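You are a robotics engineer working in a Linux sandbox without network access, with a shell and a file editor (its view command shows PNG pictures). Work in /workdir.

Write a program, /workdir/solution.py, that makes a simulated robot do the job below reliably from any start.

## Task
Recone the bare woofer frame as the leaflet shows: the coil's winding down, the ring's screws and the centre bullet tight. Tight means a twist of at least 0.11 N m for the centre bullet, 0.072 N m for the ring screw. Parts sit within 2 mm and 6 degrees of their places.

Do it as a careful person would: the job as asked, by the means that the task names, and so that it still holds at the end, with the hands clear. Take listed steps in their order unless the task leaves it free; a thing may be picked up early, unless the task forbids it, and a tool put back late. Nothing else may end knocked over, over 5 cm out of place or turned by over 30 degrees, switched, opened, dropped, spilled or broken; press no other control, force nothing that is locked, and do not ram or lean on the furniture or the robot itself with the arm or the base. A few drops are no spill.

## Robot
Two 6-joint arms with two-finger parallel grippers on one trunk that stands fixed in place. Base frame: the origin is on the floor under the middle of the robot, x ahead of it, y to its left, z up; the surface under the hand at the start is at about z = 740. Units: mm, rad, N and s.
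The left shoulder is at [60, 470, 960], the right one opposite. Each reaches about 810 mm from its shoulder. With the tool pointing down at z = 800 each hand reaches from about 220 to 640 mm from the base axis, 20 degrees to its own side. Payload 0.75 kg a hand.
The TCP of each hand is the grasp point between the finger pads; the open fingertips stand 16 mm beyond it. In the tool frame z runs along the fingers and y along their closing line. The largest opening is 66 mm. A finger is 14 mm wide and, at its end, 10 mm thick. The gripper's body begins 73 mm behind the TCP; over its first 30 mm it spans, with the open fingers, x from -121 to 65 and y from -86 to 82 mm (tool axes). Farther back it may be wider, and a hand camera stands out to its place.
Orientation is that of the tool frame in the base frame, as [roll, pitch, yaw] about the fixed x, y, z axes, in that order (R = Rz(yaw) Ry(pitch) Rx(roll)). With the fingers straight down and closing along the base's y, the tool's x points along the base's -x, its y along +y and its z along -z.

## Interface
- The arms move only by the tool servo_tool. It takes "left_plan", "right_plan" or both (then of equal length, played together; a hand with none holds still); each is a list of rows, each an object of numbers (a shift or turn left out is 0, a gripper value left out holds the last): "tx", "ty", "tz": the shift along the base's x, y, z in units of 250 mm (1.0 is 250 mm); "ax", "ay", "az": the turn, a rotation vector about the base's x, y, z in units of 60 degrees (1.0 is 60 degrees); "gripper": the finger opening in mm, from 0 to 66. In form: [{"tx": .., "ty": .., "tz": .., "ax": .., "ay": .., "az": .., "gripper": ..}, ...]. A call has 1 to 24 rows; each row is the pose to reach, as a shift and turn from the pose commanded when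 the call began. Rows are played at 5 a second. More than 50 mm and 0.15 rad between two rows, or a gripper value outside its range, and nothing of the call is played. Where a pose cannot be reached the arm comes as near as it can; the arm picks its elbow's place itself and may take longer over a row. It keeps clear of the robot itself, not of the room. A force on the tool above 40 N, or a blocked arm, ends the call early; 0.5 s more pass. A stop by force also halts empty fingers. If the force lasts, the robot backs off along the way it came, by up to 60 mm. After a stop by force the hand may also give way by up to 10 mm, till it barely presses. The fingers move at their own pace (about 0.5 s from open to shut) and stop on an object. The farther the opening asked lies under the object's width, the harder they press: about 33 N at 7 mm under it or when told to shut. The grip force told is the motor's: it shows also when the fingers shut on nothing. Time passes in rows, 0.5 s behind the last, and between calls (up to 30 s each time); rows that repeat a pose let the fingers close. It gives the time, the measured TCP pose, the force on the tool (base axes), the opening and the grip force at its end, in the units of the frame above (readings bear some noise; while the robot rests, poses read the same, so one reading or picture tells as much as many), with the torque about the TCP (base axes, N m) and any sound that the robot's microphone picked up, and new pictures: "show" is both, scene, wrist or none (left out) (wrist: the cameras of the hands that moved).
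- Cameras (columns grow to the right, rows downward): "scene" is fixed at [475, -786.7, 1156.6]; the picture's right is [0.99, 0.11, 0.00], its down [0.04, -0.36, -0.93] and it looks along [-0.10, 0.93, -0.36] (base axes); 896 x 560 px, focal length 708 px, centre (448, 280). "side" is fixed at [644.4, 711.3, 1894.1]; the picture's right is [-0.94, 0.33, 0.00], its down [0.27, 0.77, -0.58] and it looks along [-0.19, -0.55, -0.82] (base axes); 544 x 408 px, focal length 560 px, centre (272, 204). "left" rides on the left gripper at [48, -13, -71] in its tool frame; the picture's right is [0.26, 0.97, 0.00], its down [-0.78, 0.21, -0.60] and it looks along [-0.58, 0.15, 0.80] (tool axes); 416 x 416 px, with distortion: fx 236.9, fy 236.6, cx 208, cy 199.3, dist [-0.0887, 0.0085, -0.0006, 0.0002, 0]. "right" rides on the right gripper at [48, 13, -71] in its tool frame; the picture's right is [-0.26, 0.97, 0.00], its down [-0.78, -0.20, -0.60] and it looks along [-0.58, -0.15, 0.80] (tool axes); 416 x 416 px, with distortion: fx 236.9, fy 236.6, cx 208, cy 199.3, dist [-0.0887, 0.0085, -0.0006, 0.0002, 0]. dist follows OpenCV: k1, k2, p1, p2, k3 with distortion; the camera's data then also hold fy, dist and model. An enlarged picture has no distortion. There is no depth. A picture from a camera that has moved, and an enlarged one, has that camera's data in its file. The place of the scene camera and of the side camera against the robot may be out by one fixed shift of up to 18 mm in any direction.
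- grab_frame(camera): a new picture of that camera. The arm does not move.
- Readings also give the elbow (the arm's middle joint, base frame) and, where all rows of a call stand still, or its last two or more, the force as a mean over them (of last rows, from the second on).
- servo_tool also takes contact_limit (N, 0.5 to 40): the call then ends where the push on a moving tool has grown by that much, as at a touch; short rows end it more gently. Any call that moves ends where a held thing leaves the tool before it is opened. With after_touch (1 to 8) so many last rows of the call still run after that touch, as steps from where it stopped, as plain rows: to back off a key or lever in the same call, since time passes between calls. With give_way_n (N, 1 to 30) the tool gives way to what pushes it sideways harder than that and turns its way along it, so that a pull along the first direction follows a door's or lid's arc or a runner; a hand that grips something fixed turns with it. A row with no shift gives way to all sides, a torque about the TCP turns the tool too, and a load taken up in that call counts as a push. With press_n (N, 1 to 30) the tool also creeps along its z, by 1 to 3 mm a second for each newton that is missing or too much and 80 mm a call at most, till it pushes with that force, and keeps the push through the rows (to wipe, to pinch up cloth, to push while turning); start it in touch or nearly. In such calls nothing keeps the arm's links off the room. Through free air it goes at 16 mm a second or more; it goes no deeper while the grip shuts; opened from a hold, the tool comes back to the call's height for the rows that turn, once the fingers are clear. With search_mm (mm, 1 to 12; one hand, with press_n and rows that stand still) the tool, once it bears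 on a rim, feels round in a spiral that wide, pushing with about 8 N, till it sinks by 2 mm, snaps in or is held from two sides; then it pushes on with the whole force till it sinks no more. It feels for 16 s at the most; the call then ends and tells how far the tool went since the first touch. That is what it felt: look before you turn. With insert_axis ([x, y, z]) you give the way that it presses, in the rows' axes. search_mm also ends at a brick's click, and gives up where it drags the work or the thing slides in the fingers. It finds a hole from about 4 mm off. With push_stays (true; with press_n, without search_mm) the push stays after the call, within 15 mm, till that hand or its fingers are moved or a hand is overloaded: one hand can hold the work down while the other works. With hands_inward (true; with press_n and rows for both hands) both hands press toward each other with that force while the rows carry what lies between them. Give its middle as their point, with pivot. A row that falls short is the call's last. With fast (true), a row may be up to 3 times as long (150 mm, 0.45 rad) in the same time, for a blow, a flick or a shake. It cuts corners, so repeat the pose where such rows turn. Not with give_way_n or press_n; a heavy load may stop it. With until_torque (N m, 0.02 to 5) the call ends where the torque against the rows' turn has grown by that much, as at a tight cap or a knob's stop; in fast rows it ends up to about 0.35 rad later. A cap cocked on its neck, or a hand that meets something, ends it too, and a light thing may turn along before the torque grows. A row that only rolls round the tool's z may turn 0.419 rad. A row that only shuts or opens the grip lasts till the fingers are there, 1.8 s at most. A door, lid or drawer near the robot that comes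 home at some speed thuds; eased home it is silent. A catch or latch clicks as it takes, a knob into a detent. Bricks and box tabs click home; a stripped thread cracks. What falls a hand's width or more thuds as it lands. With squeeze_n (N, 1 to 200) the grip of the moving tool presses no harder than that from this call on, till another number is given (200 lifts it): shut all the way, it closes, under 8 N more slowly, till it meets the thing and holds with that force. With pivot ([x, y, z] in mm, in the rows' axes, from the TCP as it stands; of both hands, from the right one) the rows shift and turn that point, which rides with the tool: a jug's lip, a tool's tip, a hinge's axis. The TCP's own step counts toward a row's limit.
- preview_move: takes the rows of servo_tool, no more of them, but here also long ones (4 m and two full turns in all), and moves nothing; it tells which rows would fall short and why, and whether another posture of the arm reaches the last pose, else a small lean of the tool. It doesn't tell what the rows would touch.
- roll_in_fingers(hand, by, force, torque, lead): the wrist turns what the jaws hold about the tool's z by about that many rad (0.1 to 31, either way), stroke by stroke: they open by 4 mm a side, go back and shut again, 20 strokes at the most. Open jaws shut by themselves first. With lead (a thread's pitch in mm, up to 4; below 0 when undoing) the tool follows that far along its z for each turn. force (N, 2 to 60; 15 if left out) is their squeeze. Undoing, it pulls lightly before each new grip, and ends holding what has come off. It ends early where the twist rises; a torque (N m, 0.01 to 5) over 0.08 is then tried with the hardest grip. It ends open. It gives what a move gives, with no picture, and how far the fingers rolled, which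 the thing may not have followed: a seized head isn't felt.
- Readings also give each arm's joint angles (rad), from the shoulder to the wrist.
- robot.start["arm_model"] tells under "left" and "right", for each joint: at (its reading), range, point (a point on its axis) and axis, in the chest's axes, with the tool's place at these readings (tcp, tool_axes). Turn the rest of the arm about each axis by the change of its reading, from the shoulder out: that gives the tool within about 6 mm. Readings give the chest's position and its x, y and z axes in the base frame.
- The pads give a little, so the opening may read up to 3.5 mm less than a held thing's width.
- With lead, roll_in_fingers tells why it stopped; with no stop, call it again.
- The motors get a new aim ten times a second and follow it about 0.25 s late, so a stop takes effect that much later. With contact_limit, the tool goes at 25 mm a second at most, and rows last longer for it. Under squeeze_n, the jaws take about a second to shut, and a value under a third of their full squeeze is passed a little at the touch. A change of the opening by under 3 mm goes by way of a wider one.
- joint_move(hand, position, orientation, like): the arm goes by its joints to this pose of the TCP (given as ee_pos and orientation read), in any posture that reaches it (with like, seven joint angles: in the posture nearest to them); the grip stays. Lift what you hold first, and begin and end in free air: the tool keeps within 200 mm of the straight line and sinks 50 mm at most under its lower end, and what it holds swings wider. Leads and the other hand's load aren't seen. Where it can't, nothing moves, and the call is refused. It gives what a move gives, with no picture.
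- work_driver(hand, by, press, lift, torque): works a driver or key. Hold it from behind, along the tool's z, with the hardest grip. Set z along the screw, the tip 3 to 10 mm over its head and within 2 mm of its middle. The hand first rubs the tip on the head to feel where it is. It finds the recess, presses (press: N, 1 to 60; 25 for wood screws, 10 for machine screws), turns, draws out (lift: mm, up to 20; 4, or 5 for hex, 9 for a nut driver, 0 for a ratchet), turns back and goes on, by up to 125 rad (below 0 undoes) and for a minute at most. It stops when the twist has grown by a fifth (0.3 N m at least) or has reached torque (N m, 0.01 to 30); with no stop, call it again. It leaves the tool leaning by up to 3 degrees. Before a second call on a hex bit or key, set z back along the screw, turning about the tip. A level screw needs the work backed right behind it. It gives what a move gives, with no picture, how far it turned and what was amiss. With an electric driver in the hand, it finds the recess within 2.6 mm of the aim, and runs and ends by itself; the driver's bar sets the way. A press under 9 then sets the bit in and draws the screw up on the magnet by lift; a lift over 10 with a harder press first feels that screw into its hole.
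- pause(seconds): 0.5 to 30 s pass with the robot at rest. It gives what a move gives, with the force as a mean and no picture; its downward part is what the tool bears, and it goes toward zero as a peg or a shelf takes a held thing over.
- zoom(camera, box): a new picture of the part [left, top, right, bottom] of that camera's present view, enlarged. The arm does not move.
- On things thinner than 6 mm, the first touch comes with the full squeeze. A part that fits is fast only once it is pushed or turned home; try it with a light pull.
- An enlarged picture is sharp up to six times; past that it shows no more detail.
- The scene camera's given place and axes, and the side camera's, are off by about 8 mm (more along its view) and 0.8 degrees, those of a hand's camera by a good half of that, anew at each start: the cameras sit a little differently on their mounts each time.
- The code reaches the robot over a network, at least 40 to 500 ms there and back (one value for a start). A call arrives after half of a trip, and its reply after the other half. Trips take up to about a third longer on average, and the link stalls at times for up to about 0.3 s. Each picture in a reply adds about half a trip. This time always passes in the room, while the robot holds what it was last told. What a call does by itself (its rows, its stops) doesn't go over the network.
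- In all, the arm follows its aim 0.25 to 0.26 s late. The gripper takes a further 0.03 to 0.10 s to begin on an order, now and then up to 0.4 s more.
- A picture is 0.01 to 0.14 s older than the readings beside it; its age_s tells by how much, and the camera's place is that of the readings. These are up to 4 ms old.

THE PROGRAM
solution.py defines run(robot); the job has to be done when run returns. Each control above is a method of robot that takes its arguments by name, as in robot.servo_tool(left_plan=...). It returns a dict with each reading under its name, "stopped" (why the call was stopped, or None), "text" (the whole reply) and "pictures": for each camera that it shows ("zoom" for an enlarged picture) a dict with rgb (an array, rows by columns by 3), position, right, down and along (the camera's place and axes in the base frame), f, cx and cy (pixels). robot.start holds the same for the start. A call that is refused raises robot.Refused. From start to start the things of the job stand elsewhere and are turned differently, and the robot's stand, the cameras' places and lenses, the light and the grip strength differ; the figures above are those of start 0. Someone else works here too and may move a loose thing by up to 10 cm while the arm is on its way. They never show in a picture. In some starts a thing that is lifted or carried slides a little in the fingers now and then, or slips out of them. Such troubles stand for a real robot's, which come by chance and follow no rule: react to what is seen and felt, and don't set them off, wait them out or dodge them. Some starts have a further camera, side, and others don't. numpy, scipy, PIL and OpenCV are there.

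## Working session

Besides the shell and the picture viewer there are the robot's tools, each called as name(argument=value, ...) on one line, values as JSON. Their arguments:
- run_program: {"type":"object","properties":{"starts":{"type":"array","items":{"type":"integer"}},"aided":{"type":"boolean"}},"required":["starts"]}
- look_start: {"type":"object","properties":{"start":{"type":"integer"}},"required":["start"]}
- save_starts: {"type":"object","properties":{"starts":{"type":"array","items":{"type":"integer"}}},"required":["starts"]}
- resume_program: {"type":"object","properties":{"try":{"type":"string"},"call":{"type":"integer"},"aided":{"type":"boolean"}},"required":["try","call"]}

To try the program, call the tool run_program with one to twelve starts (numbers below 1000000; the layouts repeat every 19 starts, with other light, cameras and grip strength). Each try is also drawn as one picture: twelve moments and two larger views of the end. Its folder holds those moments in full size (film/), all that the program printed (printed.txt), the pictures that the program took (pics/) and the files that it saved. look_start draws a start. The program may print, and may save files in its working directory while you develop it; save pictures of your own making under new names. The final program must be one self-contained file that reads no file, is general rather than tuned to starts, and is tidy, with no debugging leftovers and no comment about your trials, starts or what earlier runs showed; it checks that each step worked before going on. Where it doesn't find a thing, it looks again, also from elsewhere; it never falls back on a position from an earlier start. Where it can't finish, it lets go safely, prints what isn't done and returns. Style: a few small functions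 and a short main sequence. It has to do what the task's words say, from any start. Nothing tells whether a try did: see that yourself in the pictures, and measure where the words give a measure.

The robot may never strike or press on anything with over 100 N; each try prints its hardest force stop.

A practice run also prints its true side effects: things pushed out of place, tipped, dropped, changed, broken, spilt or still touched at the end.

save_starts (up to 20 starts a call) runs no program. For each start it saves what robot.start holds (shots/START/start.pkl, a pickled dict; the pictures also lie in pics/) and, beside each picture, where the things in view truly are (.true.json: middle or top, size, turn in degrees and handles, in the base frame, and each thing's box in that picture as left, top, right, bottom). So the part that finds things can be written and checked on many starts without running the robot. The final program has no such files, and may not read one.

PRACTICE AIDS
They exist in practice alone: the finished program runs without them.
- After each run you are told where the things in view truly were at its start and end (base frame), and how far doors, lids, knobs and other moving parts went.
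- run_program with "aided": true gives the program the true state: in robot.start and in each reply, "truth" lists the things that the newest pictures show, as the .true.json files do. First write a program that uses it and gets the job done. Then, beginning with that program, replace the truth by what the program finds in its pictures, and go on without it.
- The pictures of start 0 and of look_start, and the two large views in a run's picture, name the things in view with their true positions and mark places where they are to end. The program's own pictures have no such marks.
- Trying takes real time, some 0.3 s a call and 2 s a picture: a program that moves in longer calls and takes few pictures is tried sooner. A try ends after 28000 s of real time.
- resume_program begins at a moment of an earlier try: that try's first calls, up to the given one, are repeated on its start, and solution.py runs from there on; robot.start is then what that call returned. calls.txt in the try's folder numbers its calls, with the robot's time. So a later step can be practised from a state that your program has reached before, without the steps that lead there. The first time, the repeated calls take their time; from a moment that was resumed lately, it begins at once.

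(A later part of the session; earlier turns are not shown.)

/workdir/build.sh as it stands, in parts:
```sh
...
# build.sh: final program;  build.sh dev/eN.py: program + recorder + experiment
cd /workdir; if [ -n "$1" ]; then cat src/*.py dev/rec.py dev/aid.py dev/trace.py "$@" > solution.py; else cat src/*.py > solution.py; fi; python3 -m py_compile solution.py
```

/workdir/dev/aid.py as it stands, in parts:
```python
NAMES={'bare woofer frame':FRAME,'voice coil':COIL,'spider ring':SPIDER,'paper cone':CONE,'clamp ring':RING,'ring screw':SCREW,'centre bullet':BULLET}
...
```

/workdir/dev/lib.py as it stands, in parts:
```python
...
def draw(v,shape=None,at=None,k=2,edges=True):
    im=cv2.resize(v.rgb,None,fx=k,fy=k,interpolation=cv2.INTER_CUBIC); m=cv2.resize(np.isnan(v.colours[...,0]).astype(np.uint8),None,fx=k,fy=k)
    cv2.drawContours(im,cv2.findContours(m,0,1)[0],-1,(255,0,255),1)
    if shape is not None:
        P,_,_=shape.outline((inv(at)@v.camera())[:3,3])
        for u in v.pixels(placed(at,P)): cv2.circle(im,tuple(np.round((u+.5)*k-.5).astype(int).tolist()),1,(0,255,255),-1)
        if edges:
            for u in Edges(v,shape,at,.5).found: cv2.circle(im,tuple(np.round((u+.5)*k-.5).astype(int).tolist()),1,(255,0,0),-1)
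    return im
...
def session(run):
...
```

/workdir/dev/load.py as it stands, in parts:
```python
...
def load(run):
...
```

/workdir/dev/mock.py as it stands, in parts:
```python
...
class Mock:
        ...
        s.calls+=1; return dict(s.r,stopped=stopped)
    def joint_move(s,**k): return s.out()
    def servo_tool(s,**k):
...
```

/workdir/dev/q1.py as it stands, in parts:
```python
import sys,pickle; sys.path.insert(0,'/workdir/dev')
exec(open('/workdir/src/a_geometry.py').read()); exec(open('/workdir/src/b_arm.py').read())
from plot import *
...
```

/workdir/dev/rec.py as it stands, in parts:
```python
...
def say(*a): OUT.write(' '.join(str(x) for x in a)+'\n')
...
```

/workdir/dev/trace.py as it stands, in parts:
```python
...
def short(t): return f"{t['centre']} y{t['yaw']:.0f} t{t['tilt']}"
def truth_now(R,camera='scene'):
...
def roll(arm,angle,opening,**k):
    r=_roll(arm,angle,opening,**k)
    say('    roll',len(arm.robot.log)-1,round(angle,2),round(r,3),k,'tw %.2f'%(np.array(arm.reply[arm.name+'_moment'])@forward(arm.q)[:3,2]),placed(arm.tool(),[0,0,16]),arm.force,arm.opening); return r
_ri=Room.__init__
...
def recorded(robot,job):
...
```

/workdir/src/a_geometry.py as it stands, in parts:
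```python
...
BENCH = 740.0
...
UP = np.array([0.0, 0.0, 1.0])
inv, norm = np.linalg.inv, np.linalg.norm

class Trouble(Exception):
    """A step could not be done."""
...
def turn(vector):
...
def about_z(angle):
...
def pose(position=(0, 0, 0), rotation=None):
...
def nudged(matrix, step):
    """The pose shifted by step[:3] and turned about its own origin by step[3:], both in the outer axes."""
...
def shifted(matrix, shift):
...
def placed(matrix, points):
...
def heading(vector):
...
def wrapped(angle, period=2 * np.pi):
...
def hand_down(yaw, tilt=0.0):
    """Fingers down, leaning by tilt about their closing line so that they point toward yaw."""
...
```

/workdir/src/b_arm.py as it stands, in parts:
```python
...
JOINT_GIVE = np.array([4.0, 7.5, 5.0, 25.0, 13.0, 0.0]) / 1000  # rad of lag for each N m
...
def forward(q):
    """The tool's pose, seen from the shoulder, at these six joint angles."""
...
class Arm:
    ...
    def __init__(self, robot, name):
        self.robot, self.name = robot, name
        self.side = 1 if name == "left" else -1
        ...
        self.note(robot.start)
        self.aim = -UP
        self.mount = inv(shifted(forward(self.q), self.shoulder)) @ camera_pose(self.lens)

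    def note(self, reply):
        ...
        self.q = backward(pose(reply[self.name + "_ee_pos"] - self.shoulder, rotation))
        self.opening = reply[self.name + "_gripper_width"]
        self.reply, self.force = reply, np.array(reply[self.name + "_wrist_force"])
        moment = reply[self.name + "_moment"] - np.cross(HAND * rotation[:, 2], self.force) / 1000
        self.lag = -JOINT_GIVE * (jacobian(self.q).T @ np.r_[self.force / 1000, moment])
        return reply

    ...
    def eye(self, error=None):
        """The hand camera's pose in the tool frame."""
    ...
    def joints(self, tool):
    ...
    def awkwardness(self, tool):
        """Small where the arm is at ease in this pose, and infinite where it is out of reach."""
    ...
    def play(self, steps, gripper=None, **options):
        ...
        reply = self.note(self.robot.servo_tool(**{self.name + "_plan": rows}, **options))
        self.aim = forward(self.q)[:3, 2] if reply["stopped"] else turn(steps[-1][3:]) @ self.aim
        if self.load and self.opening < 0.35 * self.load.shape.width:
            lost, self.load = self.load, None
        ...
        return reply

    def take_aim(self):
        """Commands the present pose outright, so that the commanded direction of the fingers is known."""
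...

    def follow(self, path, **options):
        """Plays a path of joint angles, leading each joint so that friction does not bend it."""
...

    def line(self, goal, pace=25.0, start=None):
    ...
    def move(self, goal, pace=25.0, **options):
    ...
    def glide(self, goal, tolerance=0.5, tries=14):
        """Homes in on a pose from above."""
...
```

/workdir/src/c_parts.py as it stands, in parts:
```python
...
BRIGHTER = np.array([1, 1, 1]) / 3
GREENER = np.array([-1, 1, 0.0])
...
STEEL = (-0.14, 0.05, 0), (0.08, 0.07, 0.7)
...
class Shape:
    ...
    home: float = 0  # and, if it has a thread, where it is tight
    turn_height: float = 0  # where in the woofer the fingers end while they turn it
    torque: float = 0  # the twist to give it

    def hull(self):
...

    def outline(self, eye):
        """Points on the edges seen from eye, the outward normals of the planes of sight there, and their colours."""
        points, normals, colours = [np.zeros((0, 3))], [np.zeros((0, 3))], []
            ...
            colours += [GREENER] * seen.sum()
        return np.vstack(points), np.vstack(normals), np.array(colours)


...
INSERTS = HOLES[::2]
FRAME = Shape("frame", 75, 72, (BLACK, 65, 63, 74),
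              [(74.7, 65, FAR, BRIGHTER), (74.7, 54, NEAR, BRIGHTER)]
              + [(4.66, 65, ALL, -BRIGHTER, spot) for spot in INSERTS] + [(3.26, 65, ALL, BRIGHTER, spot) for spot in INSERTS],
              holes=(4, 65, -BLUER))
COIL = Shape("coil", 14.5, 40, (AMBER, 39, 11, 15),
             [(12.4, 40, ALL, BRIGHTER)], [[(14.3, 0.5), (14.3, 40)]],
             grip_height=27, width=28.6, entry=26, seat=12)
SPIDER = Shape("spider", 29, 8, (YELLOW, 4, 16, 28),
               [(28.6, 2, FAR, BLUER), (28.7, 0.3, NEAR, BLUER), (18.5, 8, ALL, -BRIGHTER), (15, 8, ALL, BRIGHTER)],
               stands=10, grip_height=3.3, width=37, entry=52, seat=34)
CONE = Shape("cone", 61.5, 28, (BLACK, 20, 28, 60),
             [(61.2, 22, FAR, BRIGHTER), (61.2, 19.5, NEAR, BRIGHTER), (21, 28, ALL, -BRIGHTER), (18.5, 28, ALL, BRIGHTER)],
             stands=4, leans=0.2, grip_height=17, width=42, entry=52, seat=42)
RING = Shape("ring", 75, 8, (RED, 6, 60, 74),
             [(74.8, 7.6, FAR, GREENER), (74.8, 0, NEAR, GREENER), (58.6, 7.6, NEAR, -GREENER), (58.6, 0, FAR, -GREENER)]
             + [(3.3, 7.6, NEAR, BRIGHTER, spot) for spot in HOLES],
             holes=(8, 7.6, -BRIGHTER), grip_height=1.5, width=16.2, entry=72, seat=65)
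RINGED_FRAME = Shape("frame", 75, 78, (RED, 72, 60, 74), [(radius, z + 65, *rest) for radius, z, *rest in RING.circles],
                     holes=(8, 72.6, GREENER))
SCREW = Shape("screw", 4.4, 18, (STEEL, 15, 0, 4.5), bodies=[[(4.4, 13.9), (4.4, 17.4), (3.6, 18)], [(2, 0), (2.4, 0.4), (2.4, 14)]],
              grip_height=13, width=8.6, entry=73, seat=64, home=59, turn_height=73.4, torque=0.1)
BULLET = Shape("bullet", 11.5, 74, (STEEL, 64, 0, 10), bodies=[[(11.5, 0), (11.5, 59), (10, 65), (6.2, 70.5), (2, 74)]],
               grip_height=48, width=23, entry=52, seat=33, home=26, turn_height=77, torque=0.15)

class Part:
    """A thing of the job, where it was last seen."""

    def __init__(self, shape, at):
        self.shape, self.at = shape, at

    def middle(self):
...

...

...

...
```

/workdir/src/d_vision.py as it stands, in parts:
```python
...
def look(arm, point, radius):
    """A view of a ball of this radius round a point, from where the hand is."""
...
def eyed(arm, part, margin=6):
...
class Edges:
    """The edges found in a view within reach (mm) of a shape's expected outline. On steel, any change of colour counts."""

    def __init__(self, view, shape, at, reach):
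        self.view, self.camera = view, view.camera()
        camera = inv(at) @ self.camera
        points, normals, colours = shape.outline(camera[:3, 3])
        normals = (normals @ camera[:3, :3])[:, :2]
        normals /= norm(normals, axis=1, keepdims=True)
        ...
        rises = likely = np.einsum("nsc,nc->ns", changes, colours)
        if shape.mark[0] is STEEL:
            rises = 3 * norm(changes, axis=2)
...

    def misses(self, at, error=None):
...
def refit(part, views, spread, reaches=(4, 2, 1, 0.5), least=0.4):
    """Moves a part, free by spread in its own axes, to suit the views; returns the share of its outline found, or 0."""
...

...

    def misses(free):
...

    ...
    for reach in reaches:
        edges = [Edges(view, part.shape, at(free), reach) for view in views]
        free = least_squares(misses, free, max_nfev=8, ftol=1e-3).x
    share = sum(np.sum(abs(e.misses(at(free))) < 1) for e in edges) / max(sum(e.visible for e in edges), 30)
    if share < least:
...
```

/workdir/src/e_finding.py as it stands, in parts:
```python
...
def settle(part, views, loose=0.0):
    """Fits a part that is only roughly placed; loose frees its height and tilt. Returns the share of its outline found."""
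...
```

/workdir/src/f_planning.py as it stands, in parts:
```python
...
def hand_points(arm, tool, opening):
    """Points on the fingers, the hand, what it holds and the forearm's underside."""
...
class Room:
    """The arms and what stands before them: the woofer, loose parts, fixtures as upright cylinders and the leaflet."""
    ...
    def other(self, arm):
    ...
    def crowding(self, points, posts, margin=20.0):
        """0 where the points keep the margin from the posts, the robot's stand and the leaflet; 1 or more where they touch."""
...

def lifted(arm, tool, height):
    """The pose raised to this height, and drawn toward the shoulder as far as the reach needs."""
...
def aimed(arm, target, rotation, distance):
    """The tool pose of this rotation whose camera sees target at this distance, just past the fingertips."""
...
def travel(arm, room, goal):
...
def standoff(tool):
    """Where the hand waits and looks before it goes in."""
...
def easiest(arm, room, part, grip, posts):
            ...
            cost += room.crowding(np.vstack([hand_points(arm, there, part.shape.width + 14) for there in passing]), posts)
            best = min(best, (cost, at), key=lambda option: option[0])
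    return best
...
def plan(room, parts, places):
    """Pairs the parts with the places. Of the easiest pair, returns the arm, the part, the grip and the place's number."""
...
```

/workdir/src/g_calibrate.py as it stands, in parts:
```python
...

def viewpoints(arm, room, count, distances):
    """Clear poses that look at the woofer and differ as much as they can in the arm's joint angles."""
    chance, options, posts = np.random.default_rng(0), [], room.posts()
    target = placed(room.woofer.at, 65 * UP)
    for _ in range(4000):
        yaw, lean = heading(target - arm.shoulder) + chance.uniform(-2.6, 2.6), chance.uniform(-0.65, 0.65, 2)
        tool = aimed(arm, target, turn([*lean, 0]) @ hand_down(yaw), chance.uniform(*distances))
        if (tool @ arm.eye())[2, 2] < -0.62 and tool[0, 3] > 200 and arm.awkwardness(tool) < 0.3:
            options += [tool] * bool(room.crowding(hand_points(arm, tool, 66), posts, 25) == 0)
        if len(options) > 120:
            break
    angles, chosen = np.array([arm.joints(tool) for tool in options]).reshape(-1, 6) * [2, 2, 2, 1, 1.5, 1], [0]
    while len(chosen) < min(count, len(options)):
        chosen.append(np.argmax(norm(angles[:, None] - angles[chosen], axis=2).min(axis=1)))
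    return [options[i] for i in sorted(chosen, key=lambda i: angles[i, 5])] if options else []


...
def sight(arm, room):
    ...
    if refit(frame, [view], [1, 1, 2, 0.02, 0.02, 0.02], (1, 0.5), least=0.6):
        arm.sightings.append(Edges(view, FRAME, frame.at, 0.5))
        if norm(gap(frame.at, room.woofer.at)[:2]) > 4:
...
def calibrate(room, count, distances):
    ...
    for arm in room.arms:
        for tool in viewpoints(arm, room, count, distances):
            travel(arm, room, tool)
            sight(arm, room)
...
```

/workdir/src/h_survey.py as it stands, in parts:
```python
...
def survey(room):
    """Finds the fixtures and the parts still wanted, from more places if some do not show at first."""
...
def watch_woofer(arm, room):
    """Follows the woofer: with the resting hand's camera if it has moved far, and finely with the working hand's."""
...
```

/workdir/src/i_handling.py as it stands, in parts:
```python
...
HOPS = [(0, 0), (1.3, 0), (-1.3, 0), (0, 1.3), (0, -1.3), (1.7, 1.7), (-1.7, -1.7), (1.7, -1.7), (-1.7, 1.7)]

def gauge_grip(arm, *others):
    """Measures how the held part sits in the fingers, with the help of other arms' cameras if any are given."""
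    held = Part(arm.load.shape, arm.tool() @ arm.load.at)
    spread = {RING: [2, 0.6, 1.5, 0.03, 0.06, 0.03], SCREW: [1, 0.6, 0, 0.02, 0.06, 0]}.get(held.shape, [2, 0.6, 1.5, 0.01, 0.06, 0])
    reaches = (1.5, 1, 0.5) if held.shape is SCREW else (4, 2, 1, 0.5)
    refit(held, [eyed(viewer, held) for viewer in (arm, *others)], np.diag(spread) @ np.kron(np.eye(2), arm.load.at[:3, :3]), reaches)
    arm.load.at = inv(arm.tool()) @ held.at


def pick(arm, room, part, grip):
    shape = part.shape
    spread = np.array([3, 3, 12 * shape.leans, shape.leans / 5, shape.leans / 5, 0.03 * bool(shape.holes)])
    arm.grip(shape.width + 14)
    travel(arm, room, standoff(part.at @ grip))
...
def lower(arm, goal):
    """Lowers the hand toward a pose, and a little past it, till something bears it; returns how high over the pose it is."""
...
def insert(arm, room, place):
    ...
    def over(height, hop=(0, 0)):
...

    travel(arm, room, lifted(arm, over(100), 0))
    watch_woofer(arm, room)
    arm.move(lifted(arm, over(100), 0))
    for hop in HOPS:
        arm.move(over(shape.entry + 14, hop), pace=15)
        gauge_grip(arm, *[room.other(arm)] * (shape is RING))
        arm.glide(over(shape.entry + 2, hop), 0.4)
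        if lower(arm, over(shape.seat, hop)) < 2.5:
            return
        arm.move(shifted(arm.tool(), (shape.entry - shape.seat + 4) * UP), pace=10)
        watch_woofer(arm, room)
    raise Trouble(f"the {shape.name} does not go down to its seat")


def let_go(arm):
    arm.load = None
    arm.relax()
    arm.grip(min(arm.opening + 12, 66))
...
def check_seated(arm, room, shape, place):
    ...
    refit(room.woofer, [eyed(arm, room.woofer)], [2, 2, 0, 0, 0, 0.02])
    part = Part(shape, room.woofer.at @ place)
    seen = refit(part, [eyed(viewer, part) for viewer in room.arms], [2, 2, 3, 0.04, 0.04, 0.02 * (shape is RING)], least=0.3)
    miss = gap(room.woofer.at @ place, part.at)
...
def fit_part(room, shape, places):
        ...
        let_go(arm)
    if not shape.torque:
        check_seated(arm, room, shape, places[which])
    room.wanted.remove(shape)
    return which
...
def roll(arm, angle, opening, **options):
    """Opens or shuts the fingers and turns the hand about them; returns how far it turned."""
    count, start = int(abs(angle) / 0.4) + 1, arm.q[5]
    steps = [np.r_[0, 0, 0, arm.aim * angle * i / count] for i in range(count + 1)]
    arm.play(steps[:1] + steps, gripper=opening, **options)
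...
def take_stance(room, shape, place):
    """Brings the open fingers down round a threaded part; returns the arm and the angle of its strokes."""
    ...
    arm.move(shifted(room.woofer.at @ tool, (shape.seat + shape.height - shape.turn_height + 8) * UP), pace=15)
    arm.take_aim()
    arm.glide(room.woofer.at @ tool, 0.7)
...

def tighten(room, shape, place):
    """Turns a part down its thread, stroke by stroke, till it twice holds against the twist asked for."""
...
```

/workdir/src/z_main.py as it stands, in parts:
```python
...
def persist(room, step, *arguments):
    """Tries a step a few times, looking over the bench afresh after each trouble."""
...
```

View /workdir/v/a.png

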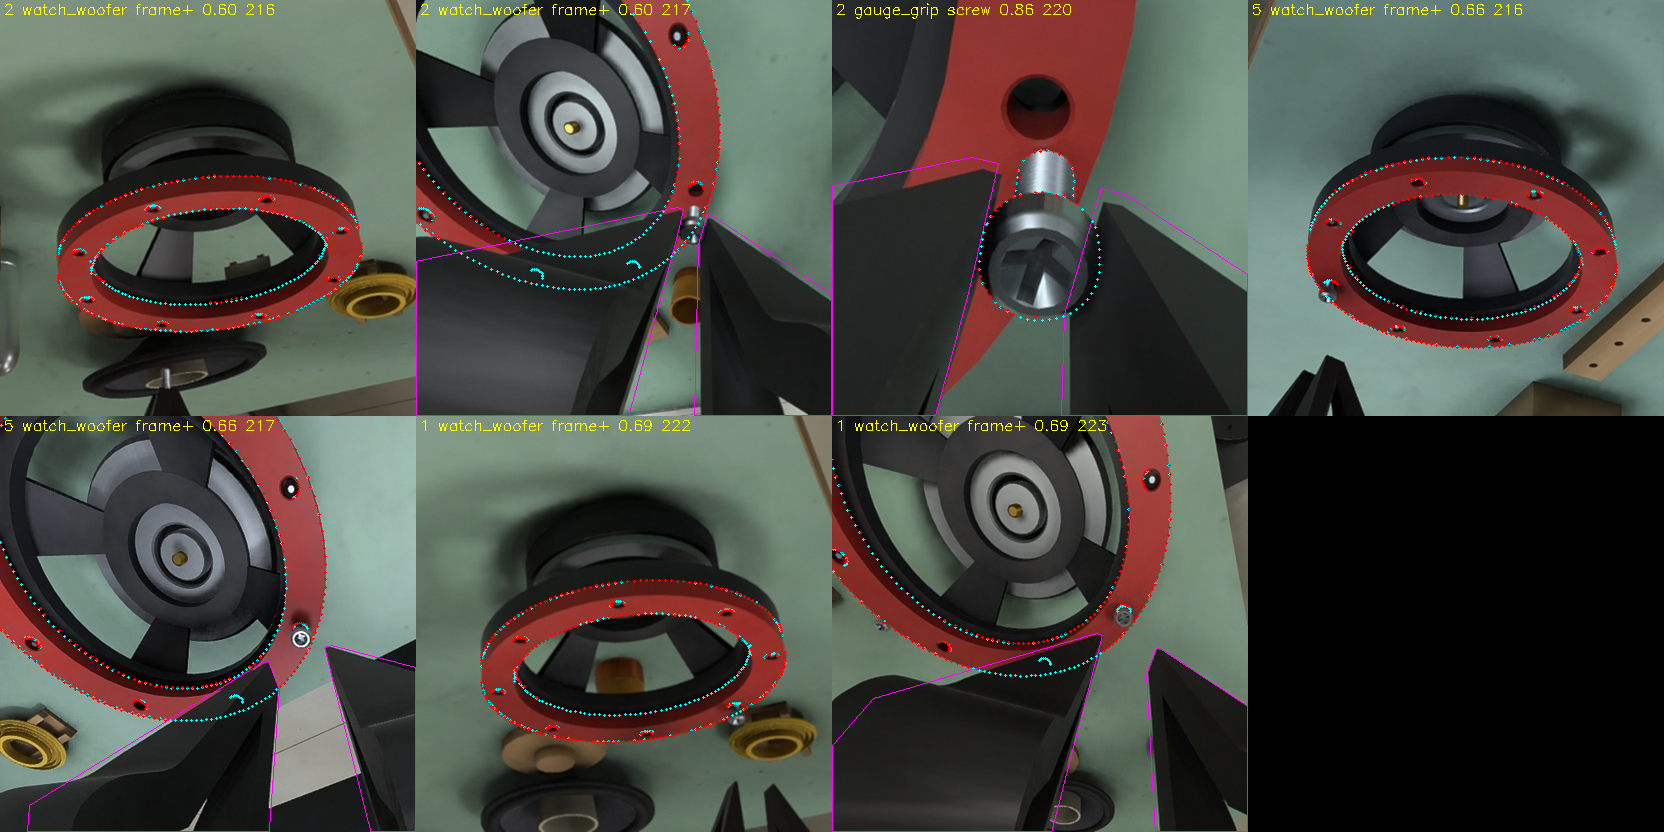

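```bash
cd /workdir && for s in 1 2 5 6 7 8 9 10 12 15 16 18; do echo "== $s: $(grep -E '^< (plan|lower)' runs/026_start$s/out.txt | cut -c3-60 | sed 's/plan //; s/span.*//; s/\[.*\]//' | tr '\n' '|')"; done; grep -E "gauge|check_seated" runs/026_start9/out.txt runs/026_start7/out.txt| cut -c1-200 | head -40
cat > dev/q31.py <<'E'
exec(open('/workdir/dev/lib.py').read())
for run in ('026_start1','026_start2','026_start5','026_start7'):
    log,arms,F,V,tags=session(run)
    T=[t for t in tags if 'frame+' in t[0] and t[0].startswith('watch_woofer ')]
    for (n,cw,at),(n2,co,at2) in zip(T[::2],T[1::2]):
        tr=[t for t in log[cw][2]['truth'] if 'frame' in t['name']]
        o=[]
        for col in (GREENER,np.array([-1.,0,0]),-BRIGHTER):
            RINGED_FRAME.holes=(8,72.6,col)
            for vs in ([V[cw]],[V[co]],[V[cw],V[co]]):
                p=Part(RINGED_FRAME,at@pose([2,1,0],about_z(.1))); q=settle(p,vs); o.append(round(np.degrees(wrapped(heading(p.at[:3,0])-np.radians(tr[0]['yaw']),np.pi/4)),1))
        print(run,cw,co,o)
E
python3 dev/q31.py
```

```text
== 1: right  tilt 0 |right  tilt 0 |lower -0.07|left  tilt 0 |lower -0.04|
== 2: right  tilt 24 |right  tilt 24 |lower 0.04|left  tilt 0 |lower -0.39|
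== 5: right  tilt 0 |lower 0.17|right  tilt 0 |lower -0.66|
== 6: right  tilt 8 |lower 13.32|lower 13.84|lower -0.07|right  tilt 24 |lower -2.34|
== 7: right  tilt 0 |right  tilt 0 |lower 4.39|
== 8: right  tilt 16 |right  tilt 32 |right  tilt 32 |right  tilt 32 |lower 12.64|lower -0.33|right  tilt 16 |lower -3.47|
== 9: left  tilt 8 |lower 0.34|left  tilt 8 |lower 1.02|left  tilt 8 |lower 0.99|
== 10: left  tilt 0 |lower 13.31|lower 1.57|left  tilt 0 |right  tilt 8 |right  tilt 8 |
== 12: right  tilt 32 |lower 0.1|left  tilt 8 |lower 0.14|left  tilt 8 |lower 0.41|
== 15: left  tilt 0 |lower 13.22|lower 14.05|lower 1.06|left  tilt 0 |lower 0.77|left  tilt 0 |lower -0.06|
== 16: left  tilt 0 |left  tilt 0 |lower 14.26|lower 12.56|lower 0.92|left  tilt 8 |lower -0.16|left  tilt 8 |lower 0.35|
== 18: left  tilt 8 |lower 0.19|left  tilt 0 |lower -0.08|left  tilt 0 |lower 2.06|
runs/026_start9/out.txt:  fit gauge_grip coil [125] [-0.38 -0.55  1.11] [-0.7 -1.8 -0. ] 0.77 at [325.  118.2 788.5] true [323.0, 119.0, 788.0] y84 t1
runs/026_start9/out.txt:  fit gauge_grip coil [133] [ 0.18 -0.76 -0.76] [ 1.   0.9 -0. ] 0.69 at [370.  -21.4 806.2] true [368.0, -20.0, 806.0] y49 t2
runs/026_start9/out.txt:> check_seated 153 t 284.9 w 345 cpu 29 left coil
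runs/026_start9/out.txt:  fit check_seated frame [153] [ 0.76 -0.91  0.  ] [0. 0. 0.] 0.83 at [370.7 -20.7 776. ] true [368.0, -19.0, 776.0] y-90 t0
runs/026_start9/out.txt:  fit check_seated coil [154, 155] [-0.73  1.21  0.01] [ 0.3 -0.2  0. ] 0.41 at [369.9 -19.6 772. ] true [368.0, -18.0, 772.0] y49 t0
runs/026_start9/out.txt:  fit gauge_grip spider [180] [-0.72 -0.01  1.07] [-0.1 -0.1  0. ] 0.82 at [340.4 224.1 790. ] true [338.0, 225.0, 789.0] y-92 t1
runs/026_start9/out.txt:  fit gauge_grip spider [188] [ 0.6  -1.1  -0.78] [-0.9 -0.2 -0. ] 0.87 at [369.2 -20.3 810.7] true [367.0, -19.0, 810.0] y-117 t2
runs/026_start9/out.txt:> check_seated 210 t 344.9 w 435 cpu 31 left spider
runs/026_start9/out.txt:  fit check_seated frame [210] [ 0.04 -0.22  0.  ] [ 0.  0. -0.] 0.92 at [370.2 -20.5 776. ] true [368.0, -19.0, 776.0] y-90 t0
runs/026_start9/out.txt:  fit check_seated spider [211, 212] [ 0.39 -0.69  0.22] [ 0.1 -0.1  0. ] 0.54 at [370.5 -21.2 778.2] true [369.0, -19.0, 778.0] y-117 t0
runs/026_start9/out.txt:  fit gauge_grip cone [226] [-0.18 -0.31  0.1 ] [0.1 0.1 0. ] 0.83 at [478.2 178.4 790.7] true [475.0, 180.0, 790.0] y-91 t0
runs/026_start9/out.txt:  fit gauge_grip cone [234] [-1.25 -1.54 -1.05] [-1.7  2.9 -0.5] 0.81 at [369.6 -22.2 824.2] true [367.0, -21.0, 824.0] y-116 t4
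runs/026_start9/out.txt:> check_seated 253 t 389.7 w 506 cpu 33 left cone
runs/026_start9/out.txt:  fit check_seated frame [253] [ 1.24 -1.29  0.  ] [ 0.  0. -0.] 0.95 at [371.2 -21.7 776. ] true [369.0, -20.0, 776.0] y-90 t0
runs/026_start9/out.txt:  fit check_seated cone [254, 255] [-0.5  -0.16  2.14] [-0.4  0.  -0. ] 0.49 at [370.7 -21.8 798.1] true [369.0, -20.0, 796.0] y-116 t0
runs/026_start9/out.txt:< TROUBLE check_seated the cone does not sit in its place
runs/026_start7/out.txt:  fit gauge_grip ring [121] [ 1.59 -0.61  0.07] [-0.7  0.  -1.1] 0.89 at [ 398.  -327.8  773.9] true [402.0, -323.0, 774.0] y-99 t0
runs/026_start7/out.txt:  fit gauge_grip ring [159] [1.43 0.48 0.21] [-0.5 -0.8 -1.1] 0.95 at [ 366.8 -395.1  774.9] true [371.0, -390.0, 774.0] y-104 t0
runs/026_start7/out.txt:  fit gauge_grip ring [167, 168] [0. 0. 0.] [0. 0. 0.] 0.0 at [353.1 -51.  834.2] true [354.0, -47.0, 825.0] y-89 t3
026_start1 199 200 [np.float64(-0.3), np.float64(-0.4), np.float64(0.2), np.float64(-0.3), np.float64(-0.4), np.float64(0.2), np.float64(-0.3), np.float64(-0.4), np.float64(0.2)]
026_start1 222 223 [np.float64(0.4), np.float64(0.3), np.float64(0.3), np.float64(0.4), np.float64(0.4), np.float64(0.4), np.float64(0.4), np.float64(0.4), np.float64(0.4)]
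026_start2 216 217 [np.float64(3.8), np.float64(-13.9), np.float64(0.8), np.float64(1.0), np.float64(-14.0), np.float64(0.8), np.float64(1.0), np.float64(1.2), np.float64(0.8)]
026_start2 241 242 [np.float64(0.6), np.float64(0.8), np.float64(0.6), np.float64(0.6), np.float64(0.9), np.float64(0.6), np.float64(0.6), np.float64(0.9), np.float64(0.6)]
026_start5 192 193 [np.float64(0.3), np.float64(0.4), np.float64(0.3), np.float64(0.3), np.float64(0.4), np.float64(0.3), np.float64(0.3), np.float64(0.4), np.float64(0.3)]
026_start5 216 217 [np.float64(0.3), np.float64(-3.1), np.float64(0.3), np.float64(0.3), np.float64(0.3), np.float64(0.3), np.float64(0.3), np.float64(0.3), np.float64(0.3)]
```

```bash
cd /workdir && cp -r src src_026 && python3 - <<'E'
import re
def sub(f,a,b):
    s=open(f).read(); assert s.count(a)==1,(f,a,s.count(a)); open(f,'w').write(s.replace(a,b))
f='src/b_arm.py'
sub(f,"""        self.aim = -UP
""","""        self.command = forward(self.q)
""")
sub(f,"""        self.opening = reply[self.name + "_gripper_width"]
""","""        self.opening, self.angles = reply[self.name + "_gripper_width"], list(reply[self.name + "_joint angles"])
""")
sub(f,"""        self.lag = -JOINT_GIVE""","""        self.twist = -moment @ rotation[:, 2]
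        self.lag = -JOINT_GIVE""")
sub(f,"""        self.aim = forward(self.q)[:3, 2] if reply["stopped"] else turn(steps[-1][3:]) @ self.aim
""","""        self.command = nudged(self.command, steps[-1])
""")
s=open(f).read(); a=s.index("    def take_aim"); b=s.index("    def follow")
s=s[:a]+'''    def order(self, command, like):
        """Commands a pose outright, as the arm reads it. Only from here to the next stop is the command known exactly."""
        position, angles = command[:3, 3] + self.shoulder, Rotation.from_matrix(command[:3, :3]).as_euler("xyz")
        self.note(self.robot.joint_move(hand=self.name, position=position.tolist(), orientation=angles.tolist(), like=like))
        self.command = command

'''+s[b:]
open(f,'w').write(s)

f='src/c_parts.py'
sub(f,"""    turn_height: float = 0  # where in the woofer the fingers end while they turn it
    torque: float = 0  # the twist to give it
""","""    sunk: float = 0  # how much of it the woofer then hides
    turn_height: float = 0  # where in the woofer the fingers end while they turn it
    torque: float = 0  # the twist that it must hold against
    cinch: float = 0  # the angle of the last steps in turning it
""")
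sub(f,"entry=26, seat=12)","entry=26, seat=12, sunk=15)")
sub(f,"entry=52, seat=42)","entry=52, seat=42, sunk=23)")
sub(f,"holes=(8, 72.6, GREENER))","holes=(8, 72.6, -BRIGHTER))")
sub(f,"home=59, turn_height=73.4, torque=0.1)","home=59, sunk=13, turn_height=72.6, torque=0.08, cinch=0.6)")
sub(f,"seat=33, home=26, turn_height=77, torque=0.15)","seat=30, home=26, sunk=46, turn_height=77, torque=0.115, cinch=0.1)")
sub(f,'''    """A thing of the job, where it was last seen."""

    def __init__(self, shape, at):
        self.shape, self.at = shape, at
''','''    """A thing of the job, where it was last seen, and how much of it is hidden from below."""

    def __init__(self, shape, at, sunk=0):
        self.shape, self.at, self.sunk = shape, at, sunk
''')
sub(f,'''    def outline(self, eye):
        """Points on the edges seen from eye, the outward normals of the planes of sight there, and their colours."""''',
'''    def outline(self, eye, lowest=0):
        """Points on the edges seen from eye, the outward normals of the planes of sight there, and their colours."""''')
sub(f,"""        return np.vstack(points), np.vstack(normals), np.array(colours)
""","""        shown = np.vstack(points)[:, 2] >= lowest
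        return np.vstack(points)[shown], np.vstack(normals)[shown], np.array(colours)[shown]
""")

f='src/d_vision.py'
sub(f,"""    def __init__(self, view, shape, at, reach):
        self.view, self.camera = view, view.camera()
        camera = inv(at) @ self.camera
        points, normals, colours = shape.outline(camera[:3, 3])
""","""    def __init__(self, view, part, at, reach):
        self.view, self.camera = view, view.camera()
        camera = inv(at) @ self.camera
        points, normals, colours = part.shape.outline(camera[:3, 3], part.sunk)
""")
sub(f,"if shape.mark[0] is STEEL:","if part.shape.mark[0] is STEEL:")
sub(f,"of a shape's expected outline.","of a part's outline, expected at a pose.")
sub(f,"Edges(view, part.shape, at(free), reach)","Edges(view, part, at(free), reach)")
sub(f,"np.sum(abs(e.misses(at(free))) < 1) for e in edges)","np.sum(abs(e.misses(at(free))) < max(1, 0.3 / e.pixel / e.blur)) for e in edges)")

f='src/g_calibrate.py'
sub(f,"Edges(view, FRAME, frame.at, 0.5)","Edges(view, frame, frame.at, 0.5)")
sub(f,'''def viewpoints(arm, room, count, distances):
    """Clear poses that look at the woofer and differ as much as they can in the arm's joint angles."""
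    chance, options, posts = np.random.default_rng(0), [], room.posts()
    target = placed(room.woofer.at, 65 * UP)
    for _ in range(4000):
        yaw, lean = heading(target - arm.shoulder) + chance.uniform(-2.6, 2.6), chance.uniform(-0.65, 0.65, 2)
        tool = aimed(arm, target, turn([*lean, 0]) @ hand_down(yaw), chance.uniform(*distances))
        if (tool @ arm.eye())[2, 2] < -0.62 and tool[0, 3] > 200 and arm.awkwardness(tool) < 0.3:
            options += [tool] * bool(room.crowding(hand_points(arm, tool, 66), posts, 25) == 0)
        if len(options) > 120:
            break
    angles, chosen = np.array([arm.joints(tool) for tool in options]).reshape(-1, 6) * [2, 2, 2, 1, 1.5, 1], [0]
    while len(chosen) < min(count, len(options)):
        chosen.append(np.argmax(norm(angles[:, None] - angles[chosen], axis=2).min(axis=1)))
    return [options[i] for i in sorted(chosen, key=lambda i: angles[i, 5])] if options else []
''','''def viewpoints(arm, room, target, distances):
    """Clear poses from which the hand's camera sees a point."""
    options, posts = [], room.posts()
    for _ in range(4000):
        yaw, lean = heading(target - arm.shoulder) + CHANCE.uniform(-2.6, 2.6), CHANCE.uniform(-0.65, 0.65, 2)
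        tool = aimed(arm, target, turn([*lean, 0]) @ hand_down(yaw), CHANCE.uniform(*distances))
        if (tool @ arm.eye())[2, 2] < -0.62 and tool[0, 3] > 200 and tool[2, 3] > BENCH + 55 and arm.awkwardness(tool) < 0.3:
            options += [tool] * bool(room.crowding(hand_points(arm, tool, 66), posts, 25) + hidden(arm, room, tool, target, posts) == 0)
        if len(options) > 120:
            break
    return options


def unlike(options, count, traits):
    """So many of the options, chosen to differ as much as they can in their traits, and sorted by the last of these."""
    traits, chosen = np.array([traits(option) for option in options]), [0][:len(options)]
    while len(chosen) < min(count, len(options)):
        chosen.append(np.argmax(norm(traits[:, None] - traits[chosen], axis=2).min(axis=1)))
    return [options[i] for i in sorted(chosen, key=lambda i: traits[i, -1])]
''')
sub(f,"""        for tool in viewpoints(arm, room, count, distances):
""","""        options = viewpoints(arm, room, placed(room.woofer.at, 65 * UP), distances)
        for tool in unlike(options, count, lambda tool: arm.joints(tool) * [2, 2, 2, 1, 1.5, 1]):
""")
sub('src/a_geometry.py',"inv, norm =","CHANCE = np.random.default_rng(0)\ninv, norm =")

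f='src/f_planning.py'
sub(f,'''def lifted(arm''','''def hidden(arm, room, tool, target, posts):
    """0 where the hand's camera has a free sight of a point from this pose; 1 or more where something stands between."""
    return room.crowding(np.linspace(target, (tool @ arm.eye())[:3, 3], 16)[3:], posts, 10)


def lifted(arm''')
sub(f,"""            best = min(best, (cost, at), key""","""            cost += 0.3 * min(hidden(arm, room, standoff(tool), part.middle(), posts), 1)
            best = min(best, (cost, at), key""")

f='src/i_handling.py'
s=open(f).read(); a=s.index("def gauge_grip"); b=s.index("def pick")
s=s[:a]+'''def gauge_grip(arm, *others):
    """Measures how the held part sits in the fingers. With another arm's camera helping, a long slide shows too."""
    shape = arm.load.shape
    near, far = (Part(shape, arm.tool() @ arm.load.at) for _ in range(2))
    views = [eyed(viewer, near, 12 if others else 6) for viewer in (arm, *others)]
    spread = {RING: [2, 0.6, 1.5, 0.03, 0.06, 0.03], SCREW: [1, 0.6, 0, 0.02, 0.06, 0]}.get(shape, [2, 0.6, 1.5, 0.01, 0.06, 0])
    spread = np.diag(spread) @ np.kron(np.eye(2), arm.load.at[:3, :3])
    share = refit(near, views, spread, (2, 1, 0.5) if shape is SCREW else (4, 2, 1, 0.5))
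    slid = others and share < 0.6 and refit(far, views, 3 * spread, (14, 9, 6, 4, 2, 1, 0.5)) > share + 0.1
    arm.load.at = inv(arm.tool()) @ (far if slid else near).at


'''+s[b:]
a=s.index("    travel(arm, room, lifted(arm, over(100), 0))"); b=s.index("def let_go")
s=s[:a]+'''    for hop in HOPS:
        travel(arm, room, lifted(arm, over(100), 0))
        watch_woofer(arm, room)
        gauge_grip(arm, *[room.other(arm)] * (shape is not SCREW))
        arm.follow(arm.line(lifted(arm, over(100), 0)) + arm.line(over(shape.entry + 14, hop), 15, lifted(arm, over(100), 0)))
        gauge_grip(arm)
        arm.glide(over(shape.entry + 2, hop), 0.4)
        if lower(arm, over(shape.seat, hop)) < 2.5:
            return
        arm.move(shifted(arm.tool(), (shape.entry - shape.seat + 6) * UP), pace=10)
    raise Trouble(f"the {shape.name} does not go down to its seat")


'''+s[b:]
sub_a="""    part = Part(shape, room.woofer.at @ place)
    seen = refit"""
assert sub_a in s
s=s.replace(sub_a,"""    part = Part(shape, room.woofer.at @ place, shape.sunk)
    seen = refit""")
s=s.replace("""    if not shape.torque:
        check_seated(arm, room, shape, places[which])
""","""    check_seated(arm, room, shape, places[which])
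""")
s=s.replace("arm.aim * angle","arm.command[:3, 2] * angle").replace("arm.take_aim()","arm.order(forward(arm.q), arm.angles)")
a=s.index("def tighten")
s=s[:a]+'''def take_hold(arm, shape, squeeze=200):
    arm.grip(0, squeeze_n=squeeze)
    if abs(arm.opening - shape.width + 1) > 3:
        raise Trouble(f"the fingers missed the {shape.name}")


def cinch(arm, shape, sweep):
    """A stop on torque turns back a little. This turns on till the wrist bears well over the twist, or the fingers slide."""
    take_hold(arm, shape)
    for _ in range(6):
        roll(arm, min(shape.cinch, sweep / 6), 0)
        if arm.twist > 0.22:
            break


def run_down(arm, shape, sweep):
    """Turns a part down its thread, stroke by stroke, till it holds against its twist twice running."""
    start, angle, stops = (arm.command, arm.angles), arm.q[5], 0
    for _ in range(int(70 / sweep)):
        take_hold(arm, shape)
        turned = roll(arm, angle + sweep - arm.q[5], 0, until_torque=shape.torque)
        stops = stops + 1 if arm.reply["stopped"] else 0
        if stops:
            arm.grip(shape.width + 10)
            arm.order(*start)
            cinch(arm, shape, sweep)
        if stops > 1 and turned < 0.9:
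            return
        roll(arm, angle - arm.q[5], shape.width + 10)
    raise Trouble(f"the {shape.name} does not get tight")


def tighten(room, shape, place):
    arm, sweep = take_stance(room, shape, place)
    try:
        run_down(arm, shape, sweep)
    finally:
        let_go(arm)
    check_seated(arm, room, shape, shifted(place, (shape.home - shape.seat) * UP))
'''
open(f,'w').write(s)

sub('dev/lib.py',"Edges(v,shape,at,.5)","Edges(v,Part(shape,at),at,.5)")
sub('dev/trace.py',"'tw %.2f'%(np.array(arm.reply[arm.name+'_moment'])@forward(arm.q)[:3,2]),","'tw %.2f'%arm.twist,'STOP'*bool(arm.reply['stopped']),")
E
cat > dev/e18.py <<'E'
# full job; on a slip, close views of the lost part. Some layouts: forced drops + close views
def close_views(room,t,why,count=4):
    R=G['R']; c=np.array(t['centre'],float); sh=NAMES[t['name']]; rad={SCREW:28,BULLET:65,COIL:45}.get(sh,sh.radius+25)
    c0=c+np.r_[CHANCE.uniform(-4,4,2),0]
    for arm in (room.arms[int(c[1]<0)],room.arms[int(c[1]>=0)]):
        O=viewpoints(arm,room,c0,(120+rad/2,160+rad/2))
        if len(O)>5: break
    calls=[]
    for tool in unlike(O,count,lambda T:np.r_[3*(T@arm.eye())[:3,2],.2*arm.joints(T)[5]]):
        travel(arm,room,tool); calls.append(look(arm,c0,rad).call)
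    say('CLOSE',why,sh.name,short(t),t['size'],arm.name,len(O),calls); TAGS.append((f'close {sh.name}',calls,(c0,t)))
def all_truth(R):
    T={}
    for cam in('scene','left','right'):
        for n,ts in truth_now(R,cam).items():
            for t in ts:
                if all(norm(np.array(t['centre'])-u['centre'])>1.5 for u in T.get(n,[])): T.setdefault(n,[]).append(t)
    return T
def state(room,why):
    T=all_truth(G['R']); say('STATE',why,[n+' '+short(t) for n in T for t in T[n] if t['centre'][2]>769 or t['tilt']>20]); return T
_cinch=cinch
def cinch(arm,shape,sweep):
    room=G['room']
    def st(w):
        T=truth_now(G['R'],room.other(arm).name); c=arm.tool()[:3,3]
        say('   ST',w,[short(t) for t in T.get(shape.name,[])+T.get('frame',[]) if norm((t['centre']-c)[:2])<(12 if t['name']!='bare woofer frame' else 99)])
    st('before'); _cinch(arm,shape,sweep); st('after')
_cs=check_seated
def check_seated(arm,room,shape,place):
    try: _cs(arm,room,shape,place)
    except Trouble as t: say('IGNORED',t)
    T=truth_now(G['R'],arm.name); say('   ST seated',[short(t) for t in T.get(shape.name,[])+T.get('frame',[]) if t['centre'][2]>769])
_fp=fit_part
def fit_part(room,shape,places):
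    try: return _fp(room,shape,places)
    except Trouble as t:
        say('TROUBLE',t)
        if 'slipped' in str(t):
            T=state(room,'slip')
            for u in T.get(shape.name,[]):
                if all(norm(p.middle()-u['centre'])>12 for p in room.parts if p.shape is shape) and (shape is not SCREW or u['tilt']>10): close_views(room,u,'slip')
        raise
def drops(room):
    R=G['R']
    for u in all_truth(R).get('screw',[]):
        if u['tilt']>10:
            close_views(room,u,'leaning'); room.parts=[p for p in room.parts if p.shape is not SCREW or norm(p.middle()-u['centre'])>20]
    u=[u for u in all_truth(R)['screw'] if u['tilt']<5][0]; close_views(room,u,'upright')
    for shape,tilt in((SCREW,0),(SCREW,.3),(SCREW,0),(BULLET,.3),(COIL,.5),(SPIDER,.2),(CONE,.2)):
        try:
            arm,part,grip,_=plan(room,[p for p in room.parts if p.shape is shape],[pose(INSERTS[0]*(shape is SCREW)+shape.seat*UP)])
            pick(arm,room,part,grip)
            arm.move(nudged(arm.tool(),np.r_[0,0,0,tilt*arm.tool()[:3,1]])); arm.load=None; arm.grip(66); R.pause(seconds=2); let_go(arm)
            T=all_truth(R).get(shape.name,[])
            if T: close_views(room,min(T,key=lambda u:norm(part.middle()-u['centre'])),'drop')
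        except Trouble as t: say('TROUBLE',t)
    survey(room); state(room,'end')
def job(R):
    T=[t for t in R.start['truth'] if t['name']=='bare woofer frame'][0]['centre']; L=pickle.load(open('/workdir/dev/layouts.pkl','rb'))
    k=min(range(19),key=lambda k:norm(np.array([t for t in L[k] if t['name']=='bare woofer frame'][0]['centre'])-T)); say('layout',k)
    if k in(3,14,1,9):
        room=Room(R); persist(room,prepare); drops(room)
    else: main(R); state(G['room'],'end')
main=run
def run(robot): recorded(robot,job)
E
sed -i "s/def joint_move(s,\*\*k): return s.out()/def joint_move(s,**k): s.T[k['hand']]=pose(k['position'],Rotation.from_euler('xyz',k['orientation']).as_matrix()); return s.out()/" dev/mock.py
python3 dev/mock.py 0 5 && ./build.sh dev/e18.py
```

```text
Trying again: no arm can take the bullet to its place.
Trying again: no arm can take the bullet to its place.
Trying again: no arm can take the bullet to its place.
Stopped: no arm can take the bullet to its place. Not done: bullet.
0 coi l t8 0.0+0.0 | spi l t8 0.0+0.0 | con l t8 0.0+0.0 | rin r t0 0.0+0.0 | scr l t16 0.0+0.0 [l 3.6 t1 s531] | scr r t0 0.2+0.0 [r 3.6 t1 s533] | scr r t15 0.1+0.0 [r 3.6 t1 s467] | scr r t32 0.1+0.0 [l 3.6 t1 s574] 
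    sim 1282 calls 619 span 586 worst (np.float64(0.03), 'screw', ['<genexpr>', 'go'], array([ 468., -245.,  841.])) cpu 39
5 coi l t0 0.0+0.0 | spi l t0 0.0+0.0 | con l t0 0.0+0.0 | rin r t0 0.0+0.0 | scr r t0 0.0+0.0 [l 3.6 t1 s537] | scr r t16 0.0+0.0 [l 3.6 t5 s573] | scr r t24 0.0+0.0 [l 3.6 t1 s461] | scr l t24 0.1+0.0 [l 3.6 t1 s527] | bul l t16 0.1+0.0 [l 3.6 t2 s532] 
    sim 1365 calls 688 span 580 worst (0, '') cpu 32
```

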